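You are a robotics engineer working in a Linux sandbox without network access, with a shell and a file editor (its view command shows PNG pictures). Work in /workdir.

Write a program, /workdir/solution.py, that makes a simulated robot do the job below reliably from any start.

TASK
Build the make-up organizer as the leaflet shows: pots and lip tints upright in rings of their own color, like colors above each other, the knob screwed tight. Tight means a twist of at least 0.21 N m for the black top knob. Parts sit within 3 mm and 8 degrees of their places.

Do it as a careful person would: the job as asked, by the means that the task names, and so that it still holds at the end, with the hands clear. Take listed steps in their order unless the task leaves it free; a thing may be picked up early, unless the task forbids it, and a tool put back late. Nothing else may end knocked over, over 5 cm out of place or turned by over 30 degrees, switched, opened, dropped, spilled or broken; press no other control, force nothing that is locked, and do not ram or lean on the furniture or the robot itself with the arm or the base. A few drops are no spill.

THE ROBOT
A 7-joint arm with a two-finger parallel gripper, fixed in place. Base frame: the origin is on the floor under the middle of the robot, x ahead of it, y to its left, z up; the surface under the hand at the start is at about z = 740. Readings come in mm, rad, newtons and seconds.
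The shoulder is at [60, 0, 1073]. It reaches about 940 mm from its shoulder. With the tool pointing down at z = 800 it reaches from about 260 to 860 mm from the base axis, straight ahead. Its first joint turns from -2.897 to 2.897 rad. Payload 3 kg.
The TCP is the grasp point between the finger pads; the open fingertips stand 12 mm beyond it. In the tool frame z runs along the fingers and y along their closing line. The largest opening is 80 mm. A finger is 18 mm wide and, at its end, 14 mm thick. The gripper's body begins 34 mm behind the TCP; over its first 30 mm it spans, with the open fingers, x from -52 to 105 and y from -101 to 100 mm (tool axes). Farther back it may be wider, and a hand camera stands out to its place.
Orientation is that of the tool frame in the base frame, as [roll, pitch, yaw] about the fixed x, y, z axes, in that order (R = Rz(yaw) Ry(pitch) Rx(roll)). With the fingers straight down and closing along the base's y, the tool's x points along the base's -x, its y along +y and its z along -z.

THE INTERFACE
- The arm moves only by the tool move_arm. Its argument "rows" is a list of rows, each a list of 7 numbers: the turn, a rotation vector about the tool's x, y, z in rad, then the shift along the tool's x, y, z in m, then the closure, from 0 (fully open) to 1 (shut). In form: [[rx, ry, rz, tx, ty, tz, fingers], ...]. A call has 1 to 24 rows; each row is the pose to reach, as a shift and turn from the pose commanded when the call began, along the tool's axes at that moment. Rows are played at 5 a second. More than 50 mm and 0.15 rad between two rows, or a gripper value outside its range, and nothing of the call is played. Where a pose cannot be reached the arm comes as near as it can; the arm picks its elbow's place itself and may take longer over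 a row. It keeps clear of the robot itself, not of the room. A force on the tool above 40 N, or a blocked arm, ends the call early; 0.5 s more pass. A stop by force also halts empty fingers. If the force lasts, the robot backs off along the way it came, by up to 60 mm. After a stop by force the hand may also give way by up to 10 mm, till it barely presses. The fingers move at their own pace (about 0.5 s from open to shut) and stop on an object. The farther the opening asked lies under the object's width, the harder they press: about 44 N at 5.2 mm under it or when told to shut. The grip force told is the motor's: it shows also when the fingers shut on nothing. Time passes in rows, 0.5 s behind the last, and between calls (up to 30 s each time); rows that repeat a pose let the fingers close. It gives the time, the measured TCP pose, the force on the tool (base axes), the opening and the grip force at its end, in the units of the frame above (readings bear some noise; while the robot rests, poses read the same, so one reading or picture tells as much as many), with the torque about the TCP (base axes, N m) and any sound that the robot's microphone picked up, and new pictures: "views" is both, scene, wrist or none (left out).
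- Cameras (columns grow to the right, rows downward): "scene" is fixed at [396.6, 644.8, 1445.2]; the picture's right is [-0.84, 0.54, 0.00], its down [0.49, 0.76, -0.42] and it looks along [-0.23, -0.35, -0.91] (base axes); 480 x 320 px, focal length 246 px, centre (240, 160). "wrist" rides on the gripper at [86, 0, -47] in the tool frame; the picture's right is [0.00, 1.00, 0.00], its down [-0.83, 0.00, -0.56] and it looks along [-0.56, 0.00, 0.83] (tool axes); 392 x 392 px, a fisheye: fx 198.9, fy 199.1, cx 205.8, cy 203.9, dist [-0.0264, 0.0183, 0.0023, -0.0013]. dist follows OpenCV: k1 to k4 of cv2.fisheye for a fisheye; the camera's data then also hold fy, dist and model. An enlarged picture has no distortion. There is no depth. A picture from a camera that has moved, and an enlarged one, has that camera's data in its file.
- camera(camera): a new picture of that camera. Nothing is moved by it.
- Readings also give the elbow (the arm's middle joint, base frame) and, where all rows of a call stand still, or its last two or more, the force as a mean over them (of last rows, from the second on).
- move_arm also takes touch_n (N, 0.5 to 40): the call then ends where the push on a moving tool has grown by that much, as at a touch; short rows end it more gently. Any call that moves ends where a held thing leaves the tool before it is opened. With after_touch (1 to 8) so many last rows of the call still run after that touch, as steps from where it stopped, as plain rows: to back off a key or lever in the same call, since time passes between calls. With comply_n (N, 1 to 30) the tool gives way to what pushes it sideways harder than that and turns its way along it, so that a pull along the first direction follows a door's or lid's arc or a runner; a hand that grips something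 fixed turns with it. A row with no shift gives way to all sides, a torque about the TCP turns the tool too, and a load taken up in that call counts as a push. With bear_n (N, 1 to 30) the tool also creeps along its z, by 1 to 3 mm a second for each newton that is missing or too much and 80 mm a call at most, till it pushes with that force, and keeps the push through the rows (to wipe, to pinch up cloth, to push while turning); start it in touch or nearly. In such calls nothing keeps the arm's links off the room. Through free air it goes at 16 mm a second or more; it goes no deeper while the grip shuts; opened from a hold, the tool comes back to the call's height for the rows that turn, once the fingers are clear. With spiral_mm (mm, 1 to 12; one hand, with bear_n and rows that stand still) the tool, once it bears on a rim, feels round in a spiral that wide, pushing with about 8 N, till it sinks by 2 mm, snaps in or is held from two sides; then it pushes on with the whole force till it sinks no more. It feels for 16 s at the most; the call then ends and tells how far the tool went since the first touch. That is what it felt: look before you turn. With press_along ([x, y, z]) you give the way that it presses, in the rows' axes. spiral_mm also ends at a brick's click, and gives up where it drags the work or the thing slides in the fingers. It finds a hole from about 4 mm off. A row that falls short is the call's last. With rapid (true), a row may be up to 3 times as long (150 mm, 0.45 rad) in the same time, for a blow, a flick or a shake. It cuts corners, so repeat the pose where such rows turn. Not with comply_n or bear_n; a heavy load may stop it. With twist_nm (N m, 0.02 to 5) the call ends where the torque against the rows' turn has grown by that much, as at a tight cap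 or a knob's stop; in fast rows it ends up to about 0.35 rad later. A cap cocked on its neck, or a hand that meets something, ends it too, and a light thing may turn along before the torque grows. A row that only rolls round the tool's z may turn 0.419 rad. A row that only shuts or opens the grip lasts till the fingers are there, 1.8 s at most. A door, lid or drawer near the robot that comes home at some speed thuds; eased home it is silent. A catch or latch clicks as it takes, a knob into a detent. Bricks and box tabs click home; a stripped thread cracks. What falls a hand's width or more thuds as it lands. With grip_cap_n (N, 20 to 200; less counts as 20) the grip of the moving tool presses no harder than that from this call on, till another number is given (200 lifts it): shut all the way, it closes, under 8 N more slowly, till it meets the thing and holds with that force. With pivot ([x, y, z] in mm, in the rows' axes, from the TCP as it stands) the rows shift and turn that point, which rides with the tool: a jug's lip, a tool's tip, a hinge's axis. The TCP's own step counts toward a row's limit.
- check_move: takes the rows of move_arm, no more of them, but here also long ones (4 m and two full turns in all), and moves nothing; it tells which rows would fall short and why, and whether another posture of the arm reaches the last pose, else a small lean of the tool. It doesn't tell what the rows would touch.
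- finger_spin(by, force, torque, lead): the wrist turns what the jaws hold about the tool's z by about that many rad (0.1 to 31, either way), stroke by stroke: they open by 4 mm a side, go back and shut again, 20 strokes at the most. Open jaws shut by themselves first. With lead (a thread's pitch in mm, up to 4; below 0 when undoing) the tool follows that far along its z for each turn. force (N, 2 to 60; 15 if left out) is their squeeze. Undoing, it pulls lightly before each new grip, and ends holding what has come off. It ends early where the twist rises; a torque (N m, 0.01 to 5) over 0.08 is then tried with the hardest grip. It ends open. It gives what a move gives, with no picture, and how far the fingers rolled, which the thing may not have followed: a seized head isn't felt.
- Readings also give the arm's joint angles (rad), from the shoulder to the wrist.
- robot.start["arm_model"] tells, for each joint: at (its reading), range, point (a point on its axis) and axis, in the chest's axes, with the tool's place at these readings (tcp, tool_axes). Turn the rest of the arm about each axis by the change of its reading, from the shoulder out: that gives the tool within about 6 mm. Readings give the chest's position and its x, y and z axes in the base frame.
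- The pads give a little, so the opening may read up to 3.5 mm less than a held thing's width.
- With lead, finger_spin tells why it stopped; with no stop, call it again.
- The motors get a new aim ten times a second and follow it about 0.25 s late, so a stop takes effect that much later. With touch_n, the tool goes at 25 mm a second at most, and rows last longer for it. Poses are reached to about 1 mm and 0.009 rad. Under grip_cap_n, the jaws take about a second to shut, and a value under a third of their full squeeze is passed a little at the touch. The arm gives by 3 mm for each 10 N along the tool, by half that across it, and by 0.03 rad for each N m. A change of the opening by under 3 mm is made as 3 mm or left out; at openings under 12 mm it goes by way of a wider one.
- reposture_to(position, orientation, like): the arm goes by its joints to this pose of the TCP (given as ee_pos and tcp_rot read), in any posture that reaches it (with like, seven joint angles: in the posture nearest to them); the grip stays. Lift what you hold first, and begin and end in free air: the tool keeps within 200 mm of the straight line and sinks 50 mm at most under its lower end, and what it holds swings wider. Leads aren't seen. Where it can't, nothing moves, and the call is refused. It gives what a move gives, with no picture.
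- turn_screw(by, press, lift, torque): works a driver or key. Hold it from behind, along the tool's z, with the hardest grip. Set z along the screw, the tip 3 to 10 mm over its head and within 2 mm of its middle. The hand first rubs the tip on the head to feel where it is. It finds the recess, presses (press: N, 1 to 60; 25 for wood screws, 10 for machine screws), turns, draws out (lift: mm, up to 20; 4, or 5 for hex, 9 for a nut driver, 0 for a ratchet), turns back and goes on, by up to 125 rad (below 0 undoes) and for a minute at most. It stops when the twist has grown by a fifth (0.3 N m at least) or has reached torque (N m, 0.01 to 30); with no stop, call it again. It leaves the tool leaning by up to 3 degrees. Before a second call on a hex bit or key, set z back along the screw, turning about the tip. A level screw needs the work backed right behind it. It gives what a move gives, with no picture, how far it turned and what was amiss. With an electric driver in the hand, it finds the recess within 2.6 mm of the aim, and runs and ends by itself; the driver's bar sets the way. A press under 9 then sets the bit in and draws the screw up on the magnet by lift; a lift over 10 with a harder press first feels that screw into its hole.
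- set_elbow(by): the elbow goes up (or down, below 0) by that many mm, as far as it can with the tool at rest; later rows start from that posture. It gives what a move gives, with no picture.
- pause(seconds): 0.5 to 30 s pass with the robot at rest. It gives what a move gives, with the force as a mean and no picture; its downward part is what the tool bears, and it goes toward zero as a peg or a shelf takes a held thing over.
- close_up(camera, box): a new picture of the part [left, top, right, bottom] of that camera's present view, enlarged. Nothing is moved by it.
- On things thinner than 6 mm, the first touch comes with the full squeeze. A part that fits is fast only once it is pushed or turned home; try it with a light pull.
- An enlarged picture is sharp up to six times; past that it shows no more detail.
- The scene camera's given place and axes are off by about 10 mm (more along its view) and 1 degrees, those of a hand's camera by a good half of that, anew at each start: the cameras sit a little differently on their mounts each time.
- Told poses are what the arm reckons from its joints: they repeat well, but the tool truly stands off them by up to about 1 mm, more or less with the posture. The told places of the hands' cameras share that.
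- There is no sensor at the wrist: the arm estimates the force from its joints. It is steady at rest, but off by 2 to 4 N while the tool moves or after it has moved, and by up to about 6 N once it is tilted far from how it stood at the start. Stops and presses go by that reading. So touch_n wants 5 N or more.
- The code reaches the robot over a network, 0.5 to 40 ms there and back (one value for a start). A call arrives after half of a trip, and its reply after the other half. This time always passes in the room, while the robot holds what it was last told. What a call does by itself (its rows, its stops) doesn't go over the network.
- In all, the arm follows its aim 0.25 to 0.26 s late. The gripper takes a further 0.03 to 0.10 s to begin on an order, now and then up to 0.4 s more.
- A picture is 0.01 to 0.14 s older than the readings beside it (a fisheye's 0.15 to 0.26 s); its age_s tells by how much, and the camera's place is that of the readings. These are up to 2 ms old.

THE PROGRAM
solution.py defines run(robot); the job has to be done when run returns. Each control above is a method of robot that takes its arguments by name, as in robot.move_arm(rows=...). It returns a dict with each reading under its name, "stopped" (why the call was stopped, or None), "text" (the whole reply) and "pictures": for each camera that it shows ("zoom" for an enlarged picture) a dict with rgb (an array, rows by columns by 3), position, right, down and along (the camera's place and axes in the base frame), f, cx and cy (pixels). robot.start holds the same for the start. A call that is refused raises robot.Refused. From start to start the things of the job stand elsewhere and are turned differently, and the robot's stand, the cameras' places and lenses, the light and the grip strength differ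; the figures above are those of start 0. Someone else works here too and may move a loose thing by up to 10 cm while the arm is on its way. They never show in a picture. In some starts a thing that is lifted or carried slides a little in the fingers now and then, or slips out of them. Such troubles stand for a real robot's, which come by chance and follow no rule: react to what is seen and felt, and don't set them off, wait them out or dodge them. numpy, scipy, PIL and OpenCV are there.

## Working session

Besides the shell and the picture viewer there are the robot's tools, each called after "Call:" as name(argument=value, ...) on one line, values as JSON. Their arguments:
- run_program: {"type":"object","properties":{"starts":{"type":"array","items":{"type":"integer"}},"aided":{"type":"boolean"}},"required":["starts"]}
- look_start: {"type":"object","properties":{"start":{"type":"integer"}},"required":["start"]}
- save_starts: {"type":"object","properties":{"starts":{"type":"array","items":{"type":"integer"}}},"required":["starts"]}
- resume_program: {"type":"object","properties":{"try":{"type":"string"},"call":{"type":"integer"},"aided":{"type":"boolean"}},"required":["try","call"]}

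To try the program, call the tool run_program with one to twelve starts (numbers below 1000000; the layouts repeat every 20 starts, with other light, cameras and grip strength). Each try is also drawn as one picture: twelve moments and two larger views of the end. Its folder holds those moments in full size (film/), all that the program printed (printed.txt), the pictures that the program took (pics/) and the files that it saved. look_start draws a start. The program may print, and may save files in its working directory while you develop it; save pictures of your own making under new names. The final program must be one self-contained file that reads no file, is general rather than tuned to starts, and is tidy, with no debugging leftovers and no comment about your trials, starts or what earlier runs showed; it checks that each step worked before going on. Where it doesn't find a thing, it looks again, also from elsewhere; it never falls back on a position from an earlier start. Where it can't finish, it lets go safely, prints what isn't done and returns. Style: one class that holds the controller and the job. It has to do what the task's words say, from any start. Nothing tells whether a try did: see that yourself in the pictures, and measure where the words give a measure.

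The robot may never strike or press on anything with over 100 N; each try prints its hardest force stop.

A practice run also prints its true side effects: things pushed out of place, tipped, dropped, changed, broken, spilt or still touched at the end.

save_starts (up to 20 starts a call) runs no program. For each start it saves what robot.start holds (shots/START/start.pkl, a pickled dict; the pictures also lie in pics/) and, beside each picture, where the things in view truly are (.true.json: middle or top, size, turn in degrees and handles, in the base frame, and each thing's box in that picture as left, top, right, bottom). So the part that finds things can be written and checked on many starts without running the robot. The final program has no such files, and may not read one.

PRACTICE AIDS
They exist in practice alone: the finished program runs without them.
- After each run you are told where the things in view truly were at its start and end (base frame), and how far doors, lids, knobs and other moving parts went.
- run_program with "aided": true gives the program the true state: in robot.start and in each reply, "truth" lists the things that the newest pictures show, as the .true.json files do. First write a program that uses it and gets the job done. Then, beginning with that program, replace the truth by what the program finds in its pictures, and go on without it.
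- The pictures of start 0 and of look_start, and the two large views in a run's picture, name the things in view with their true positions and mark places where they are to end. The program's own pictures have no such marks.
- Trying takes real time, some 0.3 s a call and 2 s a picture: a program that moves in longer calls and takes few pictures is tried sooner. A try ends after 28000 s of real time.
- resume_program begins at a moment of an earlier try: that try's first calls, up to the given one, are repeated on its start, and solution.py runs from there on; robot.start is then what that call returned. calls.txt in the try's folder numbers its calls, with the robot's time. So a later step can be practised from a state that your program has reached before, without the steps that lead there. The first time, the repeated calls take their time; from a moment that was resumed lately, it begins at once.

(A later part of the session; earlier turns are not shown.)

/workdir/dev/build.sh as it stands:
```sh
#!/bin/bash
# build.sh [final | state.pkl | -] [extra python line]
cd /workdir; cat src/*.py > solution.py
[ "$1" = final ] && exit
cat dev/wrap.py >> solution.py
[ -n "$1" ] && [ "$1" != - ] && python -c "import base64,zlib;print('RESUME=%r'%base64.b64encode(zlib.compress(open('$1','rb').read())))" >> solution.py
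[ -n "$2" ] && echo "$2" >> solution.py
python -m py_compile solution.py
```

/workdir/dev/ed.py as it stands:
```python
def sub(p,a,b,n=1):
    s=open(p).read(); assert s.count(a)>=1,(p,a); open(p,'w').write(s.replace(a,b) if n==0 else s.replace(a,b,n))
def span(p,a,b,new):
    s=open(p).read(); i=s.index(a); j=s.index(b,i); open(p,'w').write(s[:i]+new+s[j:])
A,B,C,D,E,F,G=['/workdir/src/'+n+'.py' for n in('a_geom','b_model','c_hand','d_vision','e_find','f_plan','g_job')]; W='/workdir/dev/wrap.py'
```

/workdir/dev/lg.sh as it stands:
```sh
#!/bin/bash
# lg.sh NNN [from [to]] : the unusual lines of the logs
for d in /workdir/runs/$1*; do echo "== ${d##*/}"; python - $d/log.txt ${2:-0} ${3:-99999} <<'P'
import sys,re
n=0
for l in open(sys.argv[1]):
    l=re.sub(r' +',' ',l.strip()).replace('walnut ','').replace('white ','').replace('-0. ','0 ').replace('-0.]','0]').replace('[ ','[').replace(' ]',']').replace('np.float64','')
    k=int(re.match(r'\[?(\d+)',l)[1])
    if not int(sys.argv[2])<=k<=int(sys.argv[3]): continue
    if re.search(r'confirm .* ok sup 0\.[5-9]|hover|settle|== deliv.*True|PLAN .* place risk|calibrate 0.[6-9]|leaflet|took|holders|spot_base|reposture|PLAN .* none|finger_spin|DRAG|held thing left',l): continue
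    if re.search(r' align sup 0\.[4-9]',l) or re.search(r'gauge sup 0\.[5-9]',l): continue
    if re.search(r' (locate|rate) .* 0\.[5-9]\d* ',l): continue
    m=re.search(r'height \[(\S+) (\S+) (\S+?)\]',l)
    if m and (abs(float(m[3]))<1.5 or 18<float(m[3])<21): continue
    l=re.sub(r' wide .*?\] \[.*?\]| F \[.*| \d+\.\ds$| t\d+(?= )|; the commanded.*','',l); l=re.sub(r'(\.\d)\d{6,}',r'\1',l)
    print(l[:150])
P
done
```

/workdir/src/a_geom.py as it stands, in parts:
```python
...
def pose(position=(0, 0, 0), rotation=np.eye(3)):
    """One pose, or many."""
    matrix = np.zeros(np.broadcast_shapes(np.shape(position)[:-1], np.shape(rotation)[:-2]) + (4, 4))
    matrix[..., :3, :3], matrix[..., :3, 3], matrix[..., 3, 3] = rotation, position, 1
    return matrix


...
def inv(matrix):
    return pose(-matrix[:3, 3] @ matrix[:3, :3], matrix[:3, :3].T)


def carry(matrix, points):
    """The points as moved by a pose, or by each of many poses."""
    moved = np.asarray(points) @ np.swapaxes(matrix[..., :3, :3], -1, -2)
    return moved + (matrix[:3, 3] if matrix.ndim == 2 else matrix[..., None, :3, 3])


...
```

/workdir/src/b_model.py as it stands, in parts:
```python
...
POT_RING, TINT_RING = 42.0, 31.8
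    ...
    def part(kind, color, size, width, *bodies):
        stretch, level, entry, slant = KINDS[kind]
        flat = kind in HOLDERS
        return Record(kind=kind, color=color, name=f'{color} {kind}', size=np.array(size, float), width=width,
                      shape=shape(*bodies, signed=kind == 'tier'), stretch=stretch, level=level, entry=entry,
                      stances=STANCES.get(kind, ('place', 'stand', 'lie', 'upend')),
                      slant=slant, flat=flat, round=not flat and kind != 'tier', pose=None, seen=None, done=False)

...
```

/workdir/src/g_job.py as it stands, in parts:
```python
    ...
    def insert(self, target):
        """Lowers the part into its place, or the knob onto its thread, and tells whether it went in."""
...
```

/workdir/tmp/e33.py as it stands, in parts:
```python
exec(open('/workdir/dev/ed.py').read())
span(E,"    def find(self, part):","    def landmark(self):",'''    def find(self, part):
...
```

```bash
cd /workdir && dev/lg.sh 040 | head -70 | cut -c1-200; grep -E "== deliv|DRAG|TROUBLE" runs/040*/log.txt | cut -c1-150
```

```text
== 040_start167
466 locate pink pot 0.46 [55.7 -36. 38.] ax[-0.64 -0.16 -0.75] yaw-25.4
480 locate pink pot 0.24 [52.2 -34.8 45.1] ax[-0.64 0.34 0.69] yaw71.5 TRUE[-1.9 -4.9 11.8] tilt 180/47
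480 locate pink pot 0.4 [202.3 360.5 17.9] ax[0.03 -0.85 -0.52] yaw108.9
487 locate pink pot 0.08 [210.2 374.1 12.] ax[-0.65 -0.24 -0.72] yaw117.3
487 locate pink pot 0.28 [226.3 298.1 25.2] ax[-0.52 -0.43 0.74] yaw-23.0
511 locate pink pot 0.44 [56.1 -36.8 37.1] ax[-0.39 -0.34 -0.85] yaw-57.9 TRUE[1.7 2.9 3.1] tilt 180/149
522 locate pink pot 0.28 [58.3 -35.3 44.6] ax[0. 0 1.] yaw38.0 TRUE[2. -0.5 10.3] tilt 180/0
522 locate pink pot 0.22 [60.1 -18.8 63.4] ax[0.18 0.09 -0.98] yaw22.4 TRUE[22. -5.2 24.7] tilt 180/168
534 plan_drag [58.3 -35.3 62.5] ax[0. 0. -1.] yaw180.0 [-16.74 10.95 0.]
554 track_base [(0.55), (0.1)] [10. 0.5 0] ax[0. 0. 1.] yaw7.1 -> [0. 0. 0.] ax[0. 0. 1.] yaw0.0
565 plan_drag [39. -22. 61.8] ax[0. 0. -1.] yaw120.0 [-12.86 -15.32 0.]
582 track_base [(0.46), (0.09)] [14.5 -16.9 0] ax[0. 0. 1.] yaw7.6 -> [0. 0. 0.] ax[0. 0. 1.] yaw0.0
592 plan_drag [24.7 -41.4 62.1] ax[0. 0. -1.] yaw150.0 [14.61 -13.66 0.]
610 track_base [(0.38), (0.07)] [9.9 1.8 0.] ax[0. 0. 1.] yaw-10.4 -> [0. 0. 0.] ax[0. 0. 1.] yaw0.0
621 plan_drag [47.8 -59.2 62.] ax[0. 0. -1.] yaw180.0 [10.02 17.31 0.]
640 track_base [(0.55), (0.51)] [0.4 0.3 0] ax[0. 0. 1.] yaw0.0 -> [0. 0. 0.] ax[0. 0. 1.] yaw0.0
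651 plan_drag [58.5 -39.6 61.5] ax[0. 0. -1.] yaw180.0 [-9.77 17.45 0.]
670 track_base [(0.49), (0.1)] [18.1 0.7 0] ax[0 0. 1.] yaw4.8 -> [0. 0. 0.] ax[0. 0. 1.] yaw0.0
681 plan_drag [47.9 -23.9 61.6] ax[0. 0. -1.] yaw180.0 [-5.93 -18.15 0.]
700 track_base [(0.5), (0.09)] [12.1 0.2 0] ax[0 0 1.] yaw6.4 -> [0. 0. 0.] ax[0. 0. 1.] yaw0.0
711 PLAN pink pot lie risk 15.0 w40 at [4. 0 18.2] lean -0.37 head 135
 564 t1073 DRAG pink pot True [ 39.  -22.   33.8] ax[ 0. -0. -1.] yaw-10.0
 591 t1122 DRAG pink pot True [ 24.7 -41.4  33.8] ax[ 0.    0.02 -1.  ] yaw1.9
 620 t1179 DRAG pink pot True [ 47.8 -59.2  33.9] ax[-0.01  0.   -1.  ] yaw-150.1
 650 t1236 DRAG pink pot True [ 58.5 -39.6  33.5] ax[ 0. -0. -1.] yaw-30.8
 680 t1294 DRAG pink pot True [ 47.9 -23.9  33.6] ax[-0. -0. -1.] yaw2.4
 710 t1351 DRAG pink pot True [ 42.6 -43.5  29.8] ax[-0.  0. -1.] yaw150.9
```

```bash
cd /workdir; awk '$1>=455 && $1<=720' runs/040_start167/log.txt | grep -v -E "PLAN .* none|track_base" | sed -E 's/ +/ /g' | cut -c1-170 | head -70
```

```text
 466 t872 locate pink pot 0.46 [ 55.7 -36. 38. ] ax[-0.64 -0.16 -0.75] yaw-25.4 8.9s
 480 t903 locate pink pot 0.24 [ 52.2 -34.8 45.1] ax[-0.64 0.34 0.69] yaw71.5 TRUE[-1.9 -4.9 11.8] tilt 180/47 2.0s
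 480 t903 locate pink pot 0.4 [202.3 360.5 17.9] ax[ 0.03 -0.85 -0.52] yaw108.9 8.5s
 487 t923 locate pink pot 0.08 [210.2 374.1 12. ] ax[-0.65 -0.24 -0.72] yaw117.3 1.2s
 487 t923 locate pink pot 0.28 [226.3 298.1 25.2] ax[-0.52 -0.43 0.74] yaw-23.0 8.8s
 496 t943 locate pink pot 0.13 [259.2 281.5 49.7] ax[-0.21 0.98 -0.01] yaw13.1 2.2s
 511 t975 locate pink pot 0.44 [ 56.1 -36.8 37.1] ax[-0.39 -0.34 -0.85] yaw-57.9 TRUE[1.7 2.9 3.1] tilt 180/149 5.3s
 522 t995 locate pink pot 0.28 [ 58.3 -35.3 44.6] ax[ 0. -0. 1.] yaw38.0 TRUE[ 2. -0.5 10.3] tilt 180/0 2.1s
 522 t995 locate pink pot 0.22 [ 60.1 -18.8 63.4] ax[ 0.18 0.09 -0.98] yaw22.4 TRUE[22. -5.2 24.7] tilt 180/168 5.3s
 533 t1017 locate pink pot 0.53 [ 58.3 -35.3 34.3] ax[ 0.01 -0.01 -1. ] yaw41.8 TRUE[0.1 0.8 0.1] tilt 180/179 1.6s
 534 t1017 plan_drag [ 58.3 -35.3 62.5] ax[ 0. 0. -1.] yaw180.0 [-16.74 10.95 0. ] 0.3s
 564 t1073 locate pink pot 0.67 [ 39. -22. 33.8] ax[ 0. -0. -1.] yaw-10.0 TRUE[-0.1 -0.3 -0.3] tilt 180/180 2.8s
 564 t1073 DRAG pink pot True [ 39. -22. 33.8] ax[ 0. -0. -1.] yaw-10.0
 565 t1073 plan_drag [ 39. -22. 61.8] ax[ 0. 0. -1.] yaw120.0 [-12.86 -15.32 0. ] 0.3s
 591 t1122 locate pink pot 0.61 [ 24.7 -41.4 33.8] ax[ 0. 0.02 -1. ] yaw1.9 TRUE[ 1. 0.2 -0.2] tilt 180/179 3.1s
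 591 t1122 DRAG pink pot True [ 24.7 -41.4 33.8] ax[ 0. 0.02 -1. ] yaw1.9
 592 t1122 plan_drag [ 24.7 -41.4 62.1] ax[ 0. 0. -1.] yaw150.0 [ 14.61 -13.66 0. ] 0.8s
 620 t1179 locate pink pot 0.63 [ 47.8 -59.2 33.9] ax[-0.01 0. -1. ] yaw-150.1 TRUE[ 0.3 0. -0.2] tilt 180/180 3.9s
 620 t1179 DRAG pink pot True [ 47.8 -59.2 33.9] ax[-0.01 0. -1. ] yaw-150.1
 621 t1179 plan_drag [ 47.8 -59.2 62. ] ax[ 0. 0. -1.] yaw180.0 [10.02 17.31 0. ] 0.3s
 650 t1236 locate pink pot 0.61 [ 58.5 -39.6 33.5] ax[ 0. -0. -1.] yaw-30.8 TRUE[-0.8 -0.1 -0.4] tilt 180/180 3.4s
 650 t1236 DRAG pink pot True [ 58.5 -39.6 33.5] ax[ 0. -0. -1.] yaw-30.8
 651 t1236 plan_drag [ 58.5 -39.6 61.5] ax[ 0. 0. -1.] yaw180.0 [-9.77 17.45 0. ] 0.3s
 680 t1294 locate pink pot 0.65 [ 47.9 -23.9 33.6] ax[-0. -0. -1.] yaw2.4 TRUE[-1.1 -0.7 -0.3] tilt 180/180 2.5s
 680 t1294 DRAG pink pot True [ 47.9 -23.9 33.6] ax[-0. -0. -1.] yaw2.4
 681 t1294 plan_drag [ 47.9 -23.9 61.6] ax[ 0. 0. -1.] yaw180.0 [ -5.93 -18.15 0. ] 1.0s
 710 t1351 locate pink pot 0.64 [ 42.6 -43.5 29.8] ax[-0. 0. -1.] yaw150.9 TRUE[-0.7 -0.6 -0.1] tilt 180/180 0.8s
 710 t1351 DRAG pink pot True [ 42.6 -43.5 29.8] ax[-0. 0. -1.] yaw150.9
 711 t1351 PLAN pink pot lie risk 15.0 w40 at [ 4. -0. 18.2] lean -0.37 head 135 0.8s
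 714 t1360 confirm pink pot ok sup 0.81 match 0.37 d [0.5 0.2 0. ] 3
```

```bash
cd /workdir && cat src/f_plan.py
```

```text
    # ------------------------------------------------------------ planning

    def ranked(self, tools, opening, solids, risks):
        """Yields the tool poses that leave room and lie in reach, each after its risk, the safer ones first."""
        points, least = hand_points(opening), 0.3 if self.held else 1.2
        tools, risks = tools[risks < np.inf], risks[risks < np.inf]
        room = gaps(carry(tools, points[::11]), solids, 8).min(1) if len(tools) else risks
        tools, risks, room = tools[room > least], risks[room > least], room[room > least]
        if len(tools):
            margins = self.postures(tools)[1]
            risks = risks + 0.6 / margins.clip(0.1, 0.6)
            order = [k for k in np.argsort(risks + 7 / room) if margins[k] > least / 10]
            for some in (order[first:first + 40] for first in range(0, len(order), 40)):
                room = gaps(carry(tools[some], points), solids, 8).min(1)
                for risk, k in sorted((risks[k] + 7 / gap, k) for k, gap in zip(some, room) if gap > least):
                    yield risk, tools[k]

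    @staticmethod
    def pinches(part, leans, axis):
        """Ways to hold a rail or divider across one of its axes: the width, tool poses, and the length of each hold."""
        x, y, z = part.pose[:3, axis]
        closing = yaw(np.arctan2(y, x)) @ turn([0, -np.clip(np.arcsin(z), -0.25, 0.25), 0])
        rotations = np.array([closing @ downward(side, lean) for side in (-np.pi / 2, np.pi / 2) for lean in leans])
        steps = [np.arange(3.75, part.size[0] / 2 - 2, 7.5), np.arange(5, 18, 0.75),
                 part.size[2] / 2 + np.array([-9, -5, -3, -1, 1, 4])]
        spots = carry(part.pose, lattice(*[[0] if k == axis else np.r_[-s, s] for k, s in enumerate(steps)]))
        tools = pose(spots[:, None], rotations).reshape(-1, 4, 4)
        inside = (part.size / 2 - abs(carry(inv(part.pose) @ tools, PAD)) + 0.75) / 1.5
        hold = np.delete(inside, axis, 2).clip(0, 1).prod(2).mean(1) * 21
        firm = hold > (5 if axis == 1 else 0.45)
        return abs(closing[:, 0] @ part.pose[:3, :3]) @ part.size, tools[firm], hold[firm]

    @staticmethod
    def grasps(part, leans, ends=False, skew=0.0):
        """Ways to hold another part by its sides or its ends: the width, tool poses, and the length of each hold.
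        Jaws that close askew turn the part square to them, and their hold counts for less."""
        centre, axis, (low, high) = part.pose[:3, 3], part.pose[:3, 2], part.stretch
        anchors = centre + np.linspace(low + 3, high - 3, int((high - low) / 6) + 1)[:, None] * axis
        if ends:
            closings, axis, anchors = [axis], UP, [centre, centre + 4 * UP]
            low, high = 3 - part.width / 2, part.width / 2 - 3
        elif abs(axis[2]) < 0.995:
            closings = [np.cross(axis, UP)]
        else:
            closings = [yaw(angle)[0] for angle in np.arange(12) * np.pi / 12] if part.round else part.pose[:3, :2].T
        rotations = np.array([downward(np.arctan2(y, x) + side + skew, lean) for x, y, _ in closings
                              for side in (-np.pi / 2, np.pi / 2) for lean in leans])
        depths = np.array([0.0, 3, 6, 8, 10])
        i, j, k = lattice(*[range(len(a)) for a in (rotations, anchors, depths)]).astype(int).T
        rotations, anchors = rotations[i], np.array(anchors)[j]
        steps = np.arange(-20.0, 21)
        along = ((anchors - centre) @ axis)[:, None] + steps
        x, z = np.moveaxis(steps[:, None] * (axis @ rotations)[:, None, ::2], -1, 0)
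        inset = np.min([9 - abs(x), 12 - z - depths[k, None], 9 + z + depths[k, None]], 0)
        hold = ((inset / 4).clip(0, 1) * (along >= low) * (along <= high)).sum(1)
        tools = pose(anchors - depths[k, None] * rotations[:, :, 2], rotations)
        return part.size[2] if ends else part.width, tools[hold > 5], hold[hold > 5] * np.exp(-2.5 * abs(skew))

    def ways(self, part, stance, leans):
        """The ways to hold the part from which it could be brought to the stance."""
        slopes = abs(part.pose[2, :3])
        if part.flat:
            axes = {'place': [1], 'stand': [0, 1], 'prop': [2], 'lie': [0, 2]}[stance]
            return [self.pinches(part, leans, axis) for axis in axes
                    if slopes[axis] < (0.75 if axis == 1 or stance == 'lie' else 0.3) and part.size[axis] < 75]
        if part is self.tier and stance == 'stand':
            return [self.grasps(part, leans, skew=skew) for skew in (0, -0.3, 0.3, -0.6, 0.6)]
        if stance != 'lie' or slopes[2] > 0.15:
            return [self.grasps(part, leans)]
        return [self.grasps(part, leans, ends, 0.38 * skew) for ends in range(1 + (part.size[2] < 50))
                for skew in sorted(range(-1 - ends, 2 + ends), key=abs)]

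    def grips(self, part, stance):
        """The grips for which there is room round the part, each with its risk. In a tight spot the jaws open less."""
        leans = np.array([-6, -4, -2, -1, 0, 1, 2, 4, 6]) * 0.07 if stance == 'place' else np.arange(-8, 9) * 0.125
        grips = {}
        for width, tools, hold in self.ways(part, stance, leans):
            arms = (part.pose[:3, 3] - tools[:, :3, 3]) * (1, 1, 0)
            risks = 60 / (hold.clip(0, 16) + 2) + np.linalg.norm(arms, axis=1) / 40 + 1.5 * tools[:, 2, 0] ** 2
            if part.flat:
                risks += ((arms * tools[:, :3, 0]).sum(1) + part.size[0] / 2 - 50).clip(0) / 30
            points, fingers = hand_points(min(width + 7, 80)), hand_points(width + 4)[:-len(HAND_BODY):3]
            if len(tools):
                risks[gaps(carry(tools, fingers), self.obstacles(part), 2).min(1) < 0] = np.inf
            for spare, extra in ((12, 0), (6, 2), (24, 4)):
                gape = min(width + spare, 80)
                for risk, tool in self.ranked(tools, gape, self.obstacles(), risks + extra):
                    held = (inv(tool) @ part.pose)[:3] * (25, 25, 25, 0.5)
                    grip = Record(pose=inv(part.pose) @ tool, width=width, gape=gape, points=points, risk=risk)
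                    grips.setdefault(tuple(np.round(held[:, 2 * part.round:]).ravel()), grip)
                if len(grips) > 40:
                    break
        return grips.values()

    def plan_drag(self, part):
        """The pose in which the shut fingers can press on the part, and a shift that leaves room to grip it."""
        solids, points = self.obstacles(part), carry(part.pose, np.vstack([part.shape.skin, part.shape.points[::4]]))
        spots = carry(part.pose, np.outer((0, -0.2, 0.2, -0.4, 0.4), part.size * np.eye(3)[part.size.argmax()]))
        for spot in spots:
            spot[2] = points[np.linalg.norm((points - spot)[:, :2], axis=1) < 16, 2].max(initial=spot[2]) + 12
        presses = pose(spots[:, None], [downward(heading) for heading in np.arange(12) * np.pi / 6]).reshape(-1, 4, 4)
        presses = [tool for _, tool in self.ranked(presses, 0, solids, np.repeat((0.0, 1, 1, 3, 3), 12))]
        dragged = Record(**vars(part))
        if part.flat:
            face = part.pose[:3, 1]
            dragged.pose = pose(part.pose[:3, 3], swing(face, np.copysign(UP, face[2])) @ part.pose[:3, :3])
        ways = [way for stance in part.stances[1:] for way in self.ways(dragged, stance, [0])]
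        least, fingers = min(gaps(points + 4 * UP, solids).min(), 2.2) - 0.7, hand_points(0)[::3]
        along = np.arctan2(*(spots[2] - spots[1])[1::-1])
        shifts = [length * yaw(along + angle)[:, 0]
                  for length, angle in lattice((20, 40, 60, 85, 110), np.arange(24) * np.pi / 12)]
        inside = carry(inv(self.base), part.pose[:3, 3])
        if abs(inside[:2]).max() < 78:
            shifts.insert(0, carry(self.base, (*np.sign(inside[:2]) * POT_RING, inside[2])) - part.pose[:3, 3])
        for spare, shift in product((20, 10, 6), shifts):
            path = np.linspace(0, 1, 13)[:, None, None] * shift
            if gaps(points + path + 4 * UP, solids).min() <= least or (points + shift)[:, 0].min() <= EDGE + 20:
                continue
            if any(next(self.ranked(pose(shift) @ tools, min(width + spare, 80), solids, 0 * hold), None)
                   for width, tools, hold in ways):
                for tool in presses:
                    room = gaps(carry(tool, fingers) + path + 5 * unit(path), solids).min()
                    if room > 1 and self.reachable(tool, pose(shift) @ tool):
                        return tool, shift
        return None, None

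    def places(self, part):
        """All poses in which the part would be in its place."""
        if part.flat:
            radius, angle = (81.15, np.pi / 2) if part.kind == 'rail' else (42.7, 0)
            first = pose((radius, 0, part.level), yaw(angle)) @ FLIPS
            places = np.vstack([self.base @ pose(rotation=yaw(side)) @ first for side in QUARTERS])
            for other in self.parts:
                if other.done and other.kind == part.kind and other is not part:
                    places = places[np.linalg.norm(places[:, :2, 3] - other.pose[:2, 3], axis=1) > 10]
            return places
        middle, count = np.zeros(2), (72 if self.held else 24) if part.round else 1
        if part.kind == 'pot':
            middle = np.multiply(CORNERS[part.color], POT_RING)
        elif part.kind == 'tint':
            middle = carry(inv(self.base) @ self.tier.pose, [*np.multiply(CORNERS[part.color], TINT_RING), 0])[:2]
        return self.base @ pose((*middle, part.level), [yaw(angle) for angle in np.arange(count) * 2 * np.pi / count])

    def slots(self, part):
        """The poses in which a rail or divider would stand in a free slot of its holder."""
        slots = [pose((*at, part.size[2] / 2)) for at in HOLDERS.get(part.kind, ())]
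        return [slot for slot in slots if gaps(carry(slot, part.shape.skin), self.loose_solids(part)).min() > 8]

    def pusher(self, rim, solids):
        """The tool pose from which the open fingers can push what is propped at this place of the rim, or None."""
        tools = rim @ pose((0, 44, TABLE + 13.5), [downward(side * np.pi / 2, side * 0.1) for side in (-1, 1)])
        for _, tool in self.ranked(tools, 50, solids[2:], np.zeros(2)):
            if gaps(carry(pose(-30 * rim[:3, 1]) @ tool, hand_points(50)), solids[2:]).min() > 3:
                return tool
        return None

    def in_place(self, part):
        places = self.places(part)
        place = places[np.argmin([np.dot(apart(place, part.pose), (1, 30)) for place in places])]
        angle = np.arccos(min(part.pose[2, 2], 1)) if part.round else apart(place, part.pose)[1]
        return apart(place, part.pose)[0] < 2.7 and angle < (0.04 if part.kind == 'rail' else 0.1)

    def resting(self, part, grip, stance):
        """The risk and the tool pose of the safest way to let the part stand or lie at the origin.
        Where the fingers would meet the floor first, it may be let go from a little higher."""
        allowed = ((0, 2), (3, 25))[stance == 'lie'][self.held is not None]
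        x, y, z = grip.pose[1 if part.flat and stance != 'stand' else 2, :3]
        lean = np.arctan2(x, -z) if abs(y) < 0.7 else np.pi / 2
        if part.flat or part.kind == 'collar' or stance == 'lie':
            lean = wrap(2 * lean + np.pi * (stance == 'lie' and not part.flat)) / 2
        elif stance == 'upend':
            lean = wrap(lean + np.pi)
        options = []
        for share in (0, 0.35, 0.7, 1):
            slant = np.sign(lean) * min(abs(lean), share * part.slant / (1 + (stance == 'lie')))
            tool = pose(rotation=downward(0, lean - slant))
            placed = tool @ inv(grip.pose)
            tool[:3, 3] -= (*placed[:2, 3], carry(placed, part.shape.points)[:, 2].min())
            room = carry(tool, grip.points)[:, 2].min()
            fall = max(1.3 - room, 0)
            risk = 7 / min(room + fall, 8) + 6 * abs(slant) + abs(lean) + 4 * fall
            options.append((risk if fall <= allowed else np.inf, raised(tool, fall)))
        return min(options, key=lambda option: option[0])

    def berth(self, part, grip, stance):
        """The risk and the tool pose of the safest way to put the part in its place, or to stand
        or lay it on a free spot."""
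        solids = self.obstacles(part)
        if stance == 'place':
            places = self.places(part)
            tools = places @ pose(rotation=yaw(part.round * np.arctan2(*grip.pose[:2, 1]))) @ grip.pose
            eyes = carry(tools, [CAMERA])[:, 0]
            hidden = [free_run(eye, np.array([(*place[:2, 3], part.level)]), solids)[0] < 1
                      for eye, place in zip(eyes, places)]
            leans = np.arccos(-tools[:, 2, 2].clip(-1, 1))
            risks = np.where(leans < 1.6, 4 * leans + 2 * np.array(hidden), np.inf)
        elif stance == 'prop':
            risk, tool = self.resting(part, grip, stance)
            along, _, out = part.size / 2
            area = lattice(np.linspace(-along - 5, along + 5, 35), OVERHANG + np.linspace(-out, out + 15, 6), [0])
            free = gaps(carry(RIM, area), solids[2:], 30).min(1)
            good = [k for k in np.flatnonzero(free > 2) if self.pusher(RIM[k], solids) is not None]
            tools = (RIM[good, None] @ pose((0, OVERHANG, 0), [yaw(0), yaw(np.pi)]) @ tool).reshape(-1, 4, 4)
            risks = risk + np.repeat(10 / free[good] + np.linalg.norm(RIM[good, :3, 3] - part.seen, axis=1) / 400, 2)
        else:
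            risk, tool = self.resting(part, grip, stance)
            spots = lattice(np.arange(-130, 131, 43), np.arange(-450, 451, 45), [0])
            board = beside(spots, np.array(BOARD_SOLIDS[1:2]))[:, 0]
            spots[:, 2] = TABLE * (board > 0)
            free = beside(spots, np.array(solids[2:])).min(1) - part.size.max() / 2
            good = (free > 25) & (abs(board) > part.size.max() / 2 + np.where(board > 0, 25, 4))
            i, j = lattice(np.flatnonzero(good), range(12)).astype(int).T
            tools = pose(spots[i], np.array([yaw(angle) for angle in np.arange(12) * np.pi / 6])[j]) @ tool
            risks = risk + 100 / free[i].clip(1, 110) + np.linalg.norm(spots[i] - part.seen, axis=1) / 400
            if stance == 'lie' and part.round:
                home = (self.shoulder() - spots[i]) * (1, 1, 0)
                homeward = (tools[:, :3, :3] @ grip.pose[2, :3] * unit(home)).sum(1)
                risks += abs(np.linalg.norm(home, axis=1) - 560) / 80 - 3 * homeward
        risks = risks + 0.05 * np.linalg.norm(tools[:, :3, 0] - self.aim[:3, 0], axis=1)
        return next(self.ranked(tools, min(grip.width + 7, 80), solids, risks), (np.inf, None))

    def plan(self, part, stance):
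        """The safest grip with which the part can be taken and brought to the stance, or None."""
        least = [(grip.risk + 1.9 + (0 if stance == 'place' else self.resting(part, grip, stance)[0]), grip)
                 for grip in self.grips(part, stance)]
        best, limit = None, np.inf
        for bound, grip in sorted(least, key=lambda entry: entry[0])[:500 if stance == 'place' else 25]:
            if bound >= limit:
                break
            risk, tool = self.berth(part, grip, stance)
            if grip.risk + risk < limit and self.reachable(part.pose @ grip.pose, tool):
                best, limit = grip, grip.risk + risk - 0.3
        return best
```

```bash
cd /workdir && python - <<'E'
exec(open('/workdir/dev/ed.py').read())
sub(F,"""        inside = carry(inv(self.base), part.pose[:3, 3])
        if abs(inside[:2]).max() < 78:
            shifts.insert(0, carry(self.base, (*np.sign(inside[:2]) * POT_RING, inside[2])) - part.pose[:3, 3])
        for spare, shift in product((20, 10, 6), shifts):
""","""        inside = carry(inv(self.base), part.pose[:3, 3])
        to_ring = carry(self.base, (*np.sign(inside[:2]) * POT_RING, inside[2])) - part.pose[:3, 3]
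        first = [(4, to_ring)] if abs(inside[:2]).max() < 78 and np.linalg.norm(to_ring) > 4 else []
        for spare, shift in (*first, *product((20, 10, 6), shifts)):
""")
E
cat tmp/v5.py | head -40
```

```text
exec(open('/workdir/dev/off.py').read())
print(len(TIER_TOP))
o,P,d=unpack('runs/035_start163/0614_locate.pkl'); part=o.tier; t=time.time()
sc,T=o.locate(part,P,*d['box']); print(round(sc,2),T[:3,3],T[:3,2],round(time.time()-t),'true',carry(inv(o.site),[498,273,798]))
mont([outline(o,p,[(part.shape,T,(0,255,0),[])],sc=.9) for p in P],3)
o.note(part,T); o.reachable=lambda *a:True
for st in part.stances:
    t=time.time(); g=o.plan(part,st); print(st,g and (round(g.risk,1),g.gape,inv(g.pose)[:3,3],inv(g.pose)[:3,2],(T@g.pose)[:3,2]),round(time.time()-t))
for f,n in(('035_start162/0534_locate','red pot'),('035_start167/0406_locate','pink pot')):
    o,P,d=unpack(f'runs/{f}.pkl'); part=part_of(o,n); o.note(part,d['result'][1]); o.reachable=lambda *a:True
    for st in part.stances[1:]:
        t=time.time(); g=o.plan(part,st); print(n,st,g and (round(g.risk,1),g.gape,(part.pose@g.pose)[:3,3],(part.pose@g.pose)[:3,1]),round(time.time()-t))
    print(o.plan_drag(part))
```

```bash
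cd /workdir && cat src/e_find.py
```

```text
    # ------------------------------------------------------------ looking

    def look_around(self, target, distance, radius, count, leans=(0, 0.3), but=None, earlier=()):
        """Pictures of the target from sides that differ as much as reach and room allow."""
        target = np.asarray(target, float)
        rotations = np.array([downward(heading, lean) for heading in np.arange(16) * np.pi / 8 for lean in leans])
        tools = pose(target - rotations @ (distance * VIEW + CAMERA), rotations)
        points = carry(tools, self.load_points(self.opening))
        tools = tools[(self.postures(tools)[1] > 0.2) & (gaps(points, self.obstacles(self.held)).min(1) > 14)
                      & (points[..., 2].min(1) > 78)]
        if not len(tools):
            return self.look_around(target, distance + 50, radius, count, (0.3, 0, -0.3), but) if distance < 420 else []
        eyes = carry(tools, [CAMERA])[:, 0]
        spots = target + lattice((-8, 8), (-8, 8), (0, 8))
        clear = np.array([(free_run(eye, spots, self.obstacles(but)) > 1).mean() for eye in eyes])
        sides = [unit(self.eye(picture)[:3, 3] - target) for picture in earlier]
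        pictures = []
        while len(pictures) < count and clear.max() > -1:
            novelty = np.min([np.linalg.norm(unit(eyes - target) - side, axis=1) for side in sides]
                             + [np.full(len(tools), 0.8)], 0)
            best = np.argmax(2 * clear + novelty - 0.08 * np.array([apart(t, self.aim)[1] for t in tools]))
            clear[best] = -9
            if self.reachable(tools[best]):
                self.travel(tools[best])
                pictures.append(self.snap(target, radius))
                sides.append(unit(eyes[best] - target))
        return pictures

    def spot_base(self, picture, axes):
        """The best match for the base's four rings in one picture, and its score."""
        views = self.views([picture], [])
        key = np.array([*np.multiply(CORNERS['purple'], POT_RING), PLATE])
        rotations = np.array([yaw(angle) for angle in np.arange(36) * np.pi / 18])
        results = [self.search(BASE, pose(seed - rotations @ key, rotations), views, (5, 5, 0), (0, 0, 0.08))
                   for seed in self.seeds('purple', views, (*axes, [PLATE]))[:12]]
        whole = [result for result in results if self.pixels(views[0], carry(result[1], BASE.skin))[2].mean() > 0.8]
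        return max([(0, None)] + whole, key=lambda result: result[0])

    def feel_height(self):
        """Touches the top of the rod, which tells the site's height better than pictures do."""
        tools = pose((0, 0, ROD_TOP + 12), [downward(angle) for angle in QUARTERS])
        tool = tools[self.postures(tools)[1].clip(None, 0.4).argmax()]
        self.travel(raised(tool, 12), 0)
        touched = self.go(raised(tool, -7), 2, touch_n=5)
        error = self.tool()[2, 3] - tool[2, 3]
        self.go(raised(self.aim, 40))
        self.set_jaws(80)
        felt = touched and abs(error) < 5
        self.set_site(self.site @ pose((0, 0, error * felt)))
        return felt

    def find_site(self):
        """Finds the base, then measures its place and the hand camera's seat from close by."""
        room = np.arange(-100, 1000, 6), np.arange(-1000, 1000, 6)
        for azimuth in (None, 0.8, 0, -0.8, 1.6, -1.6):
            self.set_site(pose((0, 0, 752)))
            self.fixtures, self.leaflet, self.mount = [block((-2000, 2000), (-2000, 2000), (-100, 120))], [], np.eye(4)
            pictures = []
            if azimuth is not None:
                pictures = self.look_around(yaw(azimuth) @ (620, 0, 0), 420, 400, 1, (0.3,))
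            pictures.append(self.develop(self.robot.camera(camera='scene')['pictures']['scene'], wrist=False))
            score, found = max((self.spot_base(picture, room) for picture in pictures), key=lambda result: result[0])
            if score < 0.1:
                continue
            self.set_site(self.site @ found)
            self.fixtures, self.leaflet = BOARD_SOLIDS + BASE_SOLIDS, leaflet(175, 0)
            pictures = self.look_around((0, 0, 20), 310, 160, 1, (0.5, 0.3))
            score, found = self.spot_base(pictures[0], [np.arange(-200, 200, 4)] * 2) if pictures else (0, None)
            if score < 0.15:
                continue
            self.set_site(self.site @ found)
            pictures += self.look_around((0, 0, 20), 290, 120, 3, (-0.2, -0.05), earlier=pictures)
            if self.calibrate(pictures) < 0.2:
                continue
            pictures += self.look_around((0, 0, 20), 260, 120, 3, (0.45, 0.3), earlier=pictures[:1])
            if self.calibrate(pictures) > 0.45:
                if self.feel_height():
                    self.calibrate(pictures, rise=0.05)
                board = lattice(np.r_[-115:-95:5, 95:120:5], np.arange(-120, 100, 8), [0])
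                self.board = np.median(np.vstack([view.hsv[v, u][seen] for view in self.views(pictures, self.fixtures)
                                                  for v, u, seen in [self.pixels(view, board)]]), 0)
                return pictures
        raise RuntimeError('the base was not found')

    def find_leaflet(self, pictures):
        """Finds the line on which the leaflet stands, so that the hand can keep clear of it."""
        xs, ys = np.arange(165.0, 260), np.arange(-120.0, 121, 10)
        strips = lattice(xs, ys, [TABLE]).reshape(len(xs), -1, 3).swapaxes(0, 1)
        feet = []
        for view in self.views([p for p in pictures if self.eye(p)[0, 3] < 190], self.fixtures):
            white, seen = self.sample(view, strips, COLORS.index('white'))
            seen = seen > 0
            paper = ndimage.minimum_filter1d(white > 0, 7, origin=-3) & seen
            feet += [(xs[k], y) for k, y, row in zip(paper.argmax(1), ys, seen) if k > 3 and row[:k].all()]
        if len(feet) > 10:
            x, y = np.array(feet).T
            lines = lattice(xs, np.arange(-0.2, 0.2, 0.01))
            foot, slope = lines[(abs(lines[:, :1] + lines[:, 1:] * y - x) < 2).sum(1).argmax()]
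            self.leaflet = leaflet(foot - 2, -slope)

    def bore(self, placed, views):
        """How plainly the knob's hole shows as a dark spot where this pose has it, from -1 to 1."""
        points = carry(placed, [(*at, -11) for radius in (1.6, 7.5) for at in radius * circle(12)])
        shades = []
        for view in views:
            v, u, seen = self.pixels(view, points)
            if seen.all() and unit(points[0] - view.eye[:3, 3]) @ placed[:3, 2] > 0.35:
                hole, face = np.median(view.hsv[v, u, 2].reshape(2, -1), 1) + 0.02
                shades.append(np.clip((0.83 - hole / face) / 0.15, -1, 1))
        return np.sum(shades) / (len(shades) + 0.5)

    def overlap(self, part, placed):
        """A rough measure, in mm, of how far the part would reach into other things at this pose."""
        points = part.shape.skin * 0.9
        if part.flat:
            points = lattice(*[np.arange(1 - side / 2, side / 2, 2.5) for side in part.size * (1, 0.4, 1)])
        points = carry(placed, points)
        inside = np.zeros(len(points), bool)
        for other in self.parts:
            if other is part or other.pose is None:
                continue
            if other is not self.tier:
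                inside |= (abs(carry(inv(other.pose), points)) < other.size / 2 + (0.5 if other.flat else -3)).all(1)
            elif not other.done:
                inside |= gaps(points, self.solids_of(other, other.pose)) < 0
        return max(25 * inside.mean(), -5 * gaps(points, CLIP_JAWS).min() - 6, -2 * gaps(points, GROUND).min() - 2)

    def rate(self, part, start, views, solids, reaches=(4, 3, 2, 1.2, 1)):
        """Fits the part from a rough pose, freely and as resting level. Gives the better score and pose."""
        def scored(placed, support):
            points = carry(placed, np.vstack([part.shape.points[::3], part.shape.skin]))
            air = gaps(points, props, 25)
            feet = points[air < max(air.min(), 0) + 7, :2] - placed[:2, 3]
            overhang = -(feet @ circle(12).T).max(0).min()
            astray = max(air.min() - 5, overhang / 3 - 2, -gaps(points, self.leaflet).min() - 15, EDGE - placed[0, 3])
            astray = max(min(astray, 6), min(self.overlap(part, placed), 12))
            share = 0.62 if part.flat else 0.5
            score = share * support + (1 - share) * self.match(part.shape, placed[None], views)[0] - astray / 20
            score -= 0.2 * max(2 - sum(self.pixels(view, points, np.inf)[2].mean() for view in views), 0)
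            return score + (0.1 * self.bore(placed, views) if part.kind == 'knob' else 0), placed

        props = self.fixtures + self.loose_solids(part)
        score, placed = scored(*self.fit(part.shape, start, views, solids, np.repeat((3, 0.1), 3), reaches))
        axis = abs(placed[2, :3]).argmax()
        if part.flat or axis == 2 and abs(placed[2, 2]) > 0.8:
            level = swing(placed[:3, axis], UP * np.sign(placed[2, axis])) @ placed[:3, :3]
        else:
            axis, level = 0, swing(placed[:3, 2], unit(placed[:3, 2] * (1, 1, 0))) @ placed[:3, :3]
        grounds = np.array(BOARD_SOLIDS[:2] + BASE_BLOCKS[:1])
        height = grounds[beside(placed[None, :3, 3], grounds)[0] < 0, 7].max() + part.size[axis] / 2
        far = part.flat and score < SURE + 0.2
        if abs(height - placed[2, 3]) < 4 + 10 * far and apart(placed, pose(rotation=level))[1] < 0.3 + 0.2 * far:
            resting = scored(*self.fit(part.shape, pose((*placed[:2, 3], height), level), views, solids,
                                       np.array([3, 3, 0.1, 1e-4, 1e-4, 0.1]), reaches if far else reaches[-3:]))
            return max((score, placed), (resting[0] + 0.06, resting[1]), key=lambda result: result[0])
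        return score, placed

    def locate(self, part, pictures, low, high, hints=(), decoys=()):
        """The best score and pose for the part, lying in any way between two corners but not at the decoys."""
        if not pictures:
            return 0, None
        solids = self.obstacles(part)
        views = self.views(pictures, solids)
        turns = np.array([yaw(angle) for angle in np.arange(16) * np.pi / 8])
        stances = {'tier': [turns], 'collar': [turns[:1], turns @ turn([np.pi / 2, 0, 0])]}.get(
            part.kind, [turns, turns @ turn([np.pi / 2, 0, 0])] + [turn([[np.pi, 0, 0]])] * part.round)
        if part.kind == 'tier':
            stances.append(turn(self.random.uniform(-0.9, 0.9, (900, 3)) * (1, 1, 0)) @ turns[np.arange(900) % 16])
        else:
            for count, pitch in [(700, 0.05), (900, 0.5), (900, 1.6)] if part.flat else [(200, 0.1)]:
                angles = self.random.uniform(-1, 1, (count, 3)) * (np.pi, pitch, np.pi)
                stances.append(Rotation.from_euler('xyz', angles).as_matrix())
        keys = part.shape.skin[part.shape.colors == COLORS.index(part.color)]
        seeds = self.seeds(part.color, views, [np.arange(a, b, 6) for a, b in zip(low, high)])
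        if len(seeds):
            seeds = seeds[(gaps(seeds, self.fixtures + self.loose_solids(part), 75) < 75)
                          & (gaps(seeds, self.leaflet) > -15) & (gaps(seeds, BASE_BLOCKS[1:]) > 1)]
        in_ring = (np.linalg.norm(abs(seeds[:, :2]) - POT_RING, axis=1) < 27) & (seeds[:, 2] < PLATE + 14)
        finds = [(0, None)]

        def consider(start, views):
            score, placed = self.rate(part, start, views, solids)
            if all(np.linalg.norm(placed[:3, 3] - decoy) > 25 for decoy in decoys):
                finds.append((score, placed))
                finds.sort(key=lambda find: -find[0])

        for placed in [*hints, *self.slots(part)]:
            if (placed[:3, 3] > low).all() and (placed[:3, 3] < high).all():
                consider(placed, views)
        for count, seed in enumerate(seeds[np.argsort(in_ring, kind='stable')][:14]):
            if finds[0][0] > SURE + (0.37 if part.flat and count < 3 else 0.25):
                break
            near = [view for view in views if self.pixels(view, seed + lattice(*[(-8, 8)] * 3))[2].any()]
            for rotations in stances:
                rotations = rotations[np.arange(max(128, len(rotations))) % len(rotations)]
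                shares = self.random.random((len(rotations), 1))
                anchors = self.random.choice(keys, len(rotations)) * shares + keys.mean(0) * (1 - shares)
                poses = pose(seed - (rotations @ anchors[..., None])[..., 0], rotations)
                poses = poses[np.argsort(-self.match(part.shape, poses, near))[:7]]
                spin = np.array([0.3, 0.3, 1]) * min(0.25, 8 / part.size.max())
                if len(rotations) > 128:
                    for _ in range(2):
                        poses = self.search(part.shape, poses, near, 6, 2 * spin[2], 0.3)[1][None]
                score, placed = self.search(part.shape, poses, near, 3, spin)
                if score > max(0.1, finds[0][0] - 0.35):
                    consider(placed, near)
        if part.kind in SQUAT and finds[0][0] > 0:
            middle = finds[0][1][:3, 3]
            for rotation in (*FLIPS[:2, :3, :3], *turns @ turn([np.pi / 2, 0, 0])):
                consider(pose(middle, rotation), views)
        for _ in range(3 * part.flat):
            score, placed = finds[0]
            for change in NEAR_MISSES if 0 < score < SURE + 0.37 else ():
                consider(placed @ change, views)
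            if finds[0][0] < score + 0.02:
                break
        return finds[0]

    def note(self, part, placed):
        """Keeps the part's pose; one whose ends are alike is taken to be the right way up."""
        if placed[2, 2] < 0 and (part.flat or part.kind == 'collar'):
            placed = placed @ pose(rotation=turn([np.pi, 0, 0]))
        part.pose, part.seen = placed, placed[:3, 3]

    def find_in_holders(self, pictures):
        """Finds the rails and dividers that stand in the slots of their holders."""
        parts = [part for part in self.parts if part.flat]
        for k, part in enumerate(parts):
            part.pose = pose((*HOLDERS[part.kind][k % 4], part.size[2] / 2))
        for part in parts:
            solids = self.obstacles(part)
            views = self.views(pictures, solids)
            placed, support = self.fit(part.shape, part.pose, views, solids, np.array([4, 1, 0.02, 1e-3, 1e-4, 0.01]),
                                       (6, 4, 3, 2, 1.2, 1))
            part.pose = None
            if support + self.match(part.shape, placed[None], views)[0] > 2 * SURE:
                self.note(part, placed)

    def survey(self, pictures, leans=(-0.15, 0.15), zones=ZONES, sure=SURE):
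        """Looks over the table for all parts that are missing. Doubtful finds get a closer look."""
        pictures = list(pictures)
        for zone in zones:
            pictures += self.look_around((*zone, 10), 330, 175, 3, leans)
        if all(part.pose is None for part in self.parts):
            self.find_leaflet(pictures)
            self.find_in_holders(pictures)
        for part in sorted(self.parts, key=lambda part: -part.size.prod() * (1 - part.flat)):
            decoys = []
            while part.pose is None and len(decoys) < 3:
                score, placed = self.locate(part, pictures, (-260, -520, -6), (230, 480, 150), decoys=decoys)
                if score < 0.2:
                    break
                if score > SURE + 0.2:
                    self.note(part, placed)
                elif not self.look_for(part, placed[:3, 3], 30, [placed], sure):
                    decoys.append(placed[:3, 3])

    def look_for(self, part, spot, span, hints=(), sure=SURE):
        """Looks for the part within a span of the spot, and tells whether it is there."""
        part.pose, reach = None, span + part.size.max() / 2
        pictures = self.look_around(spot, 190 + reach, reach, 3, (-0.25, 0.05, 0.3))
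        low, high = (spot - reach).clip((-np.inf, -np.inf, -6)), (spot + reach).clip(None, (np.inf, np.inf, 150))
        decoys = []
        while len(decoys) < 3:
            score, placed = self.locate(part, pictures, low, high, hints, decoys)
            if span <= 40 and score > sure:
                self.note(part, placed)
            if span <= 40 or score < 0.15 or self.look_for(part, placed[:3, 3], 15, [placed], sure):
                break
            decoys.append(placed[:3, 3])
        return part.pose is not None

    def find(self, part):
        """Finds a part that is missing: first near to where it was last, then all over the table,
        and at last with less asked of its looks."""
        for leans, sure in (((0.05, 0.35), SURE), ((-0.35, -0.1), 0.75 * SURE)):
            if part.seen is None or not self.look_for(part, np.array([*part.seen[:2], 25]), 125, sure=sure):
                self.survey([], leans, ZONES + OUTSKIRTS, sure)
            if part.pose is not None:
                return
        raise LookupError(f'the {part.name} was not found')

    def landmark(self):
        """The shape and pose of what shows best where the organizer stands."""
        return (self.tier.shape, self.tier.pose) if self.tier.done else (BASE, self.base)

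    def track_base(self):
        """Measures how far the base has slid on the board, and takes all that stands in it along."""
        form, start = self.landmark()
        views = self.views(self.look_around(start[:3, 3], 270, 110, 3, (-0.3, -0.1)), [])
        if not views:
            return
        fits, freedom = [], np.array([2, 2, 0.02, 1e-4, 1e-4, 0.03])
        for rough in (start, self.search(form, start[None], views, (8, 8, 0), (0, 0, 0.12))[1]):
            solids = slid(self.obstacles(self.held), rough @ inv(start))
            fits.append(self.fit(form, rough, views, solids, freedom, (4, 3, 2, 1.2, 1)))
        found, support = max(fits, key=lambda result: result[1])
        if support > SURE and np.dot(apart(found, start), (1, 50)) > 1:
            slide = found @ inv(start)
            self.base = slide @ self.base
            self.fixtures = BOARD_SOLIDS + slid(BASE_SOLIDS, self.base)
            for part in self.parts:
                if part.done:
                    self.note(part, slide @ part.pose)

    def confirm(self, part, expected):
        """The part's pose if a picture from here shows it where it is expected, else None."""
        solids = self.obstacles(part)
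        views = self.views([self.snap(carry(expected, part.shape.points), 14)], solids)
        spin = 1.5 / part.size.max()
        freedom = np.array([1.5, 1.5, 0.05, spin / 30, spin / 30, spin])
        placed, support = self.fit(part.shape, expected, views, solids, freedom)
        score = 0.75 * support + 0.25 * self.match(part.shape, placed[None], views)[0]
        return placed if score > SURE and apart(placed, expected)[0] < 4 else None
```

```bash
cd /workdir && awk 'length>120{print FILENAME": "FNR}' src/*.py; dev/build.sh final; python -m py_compile solution.py && wc -l solution.py; python -m pyflakes solution.py 2>/dev/null | head; rm -rf tmp/src_041; cp -r src tmp/src_041
```

```text
1693 solution.py
```

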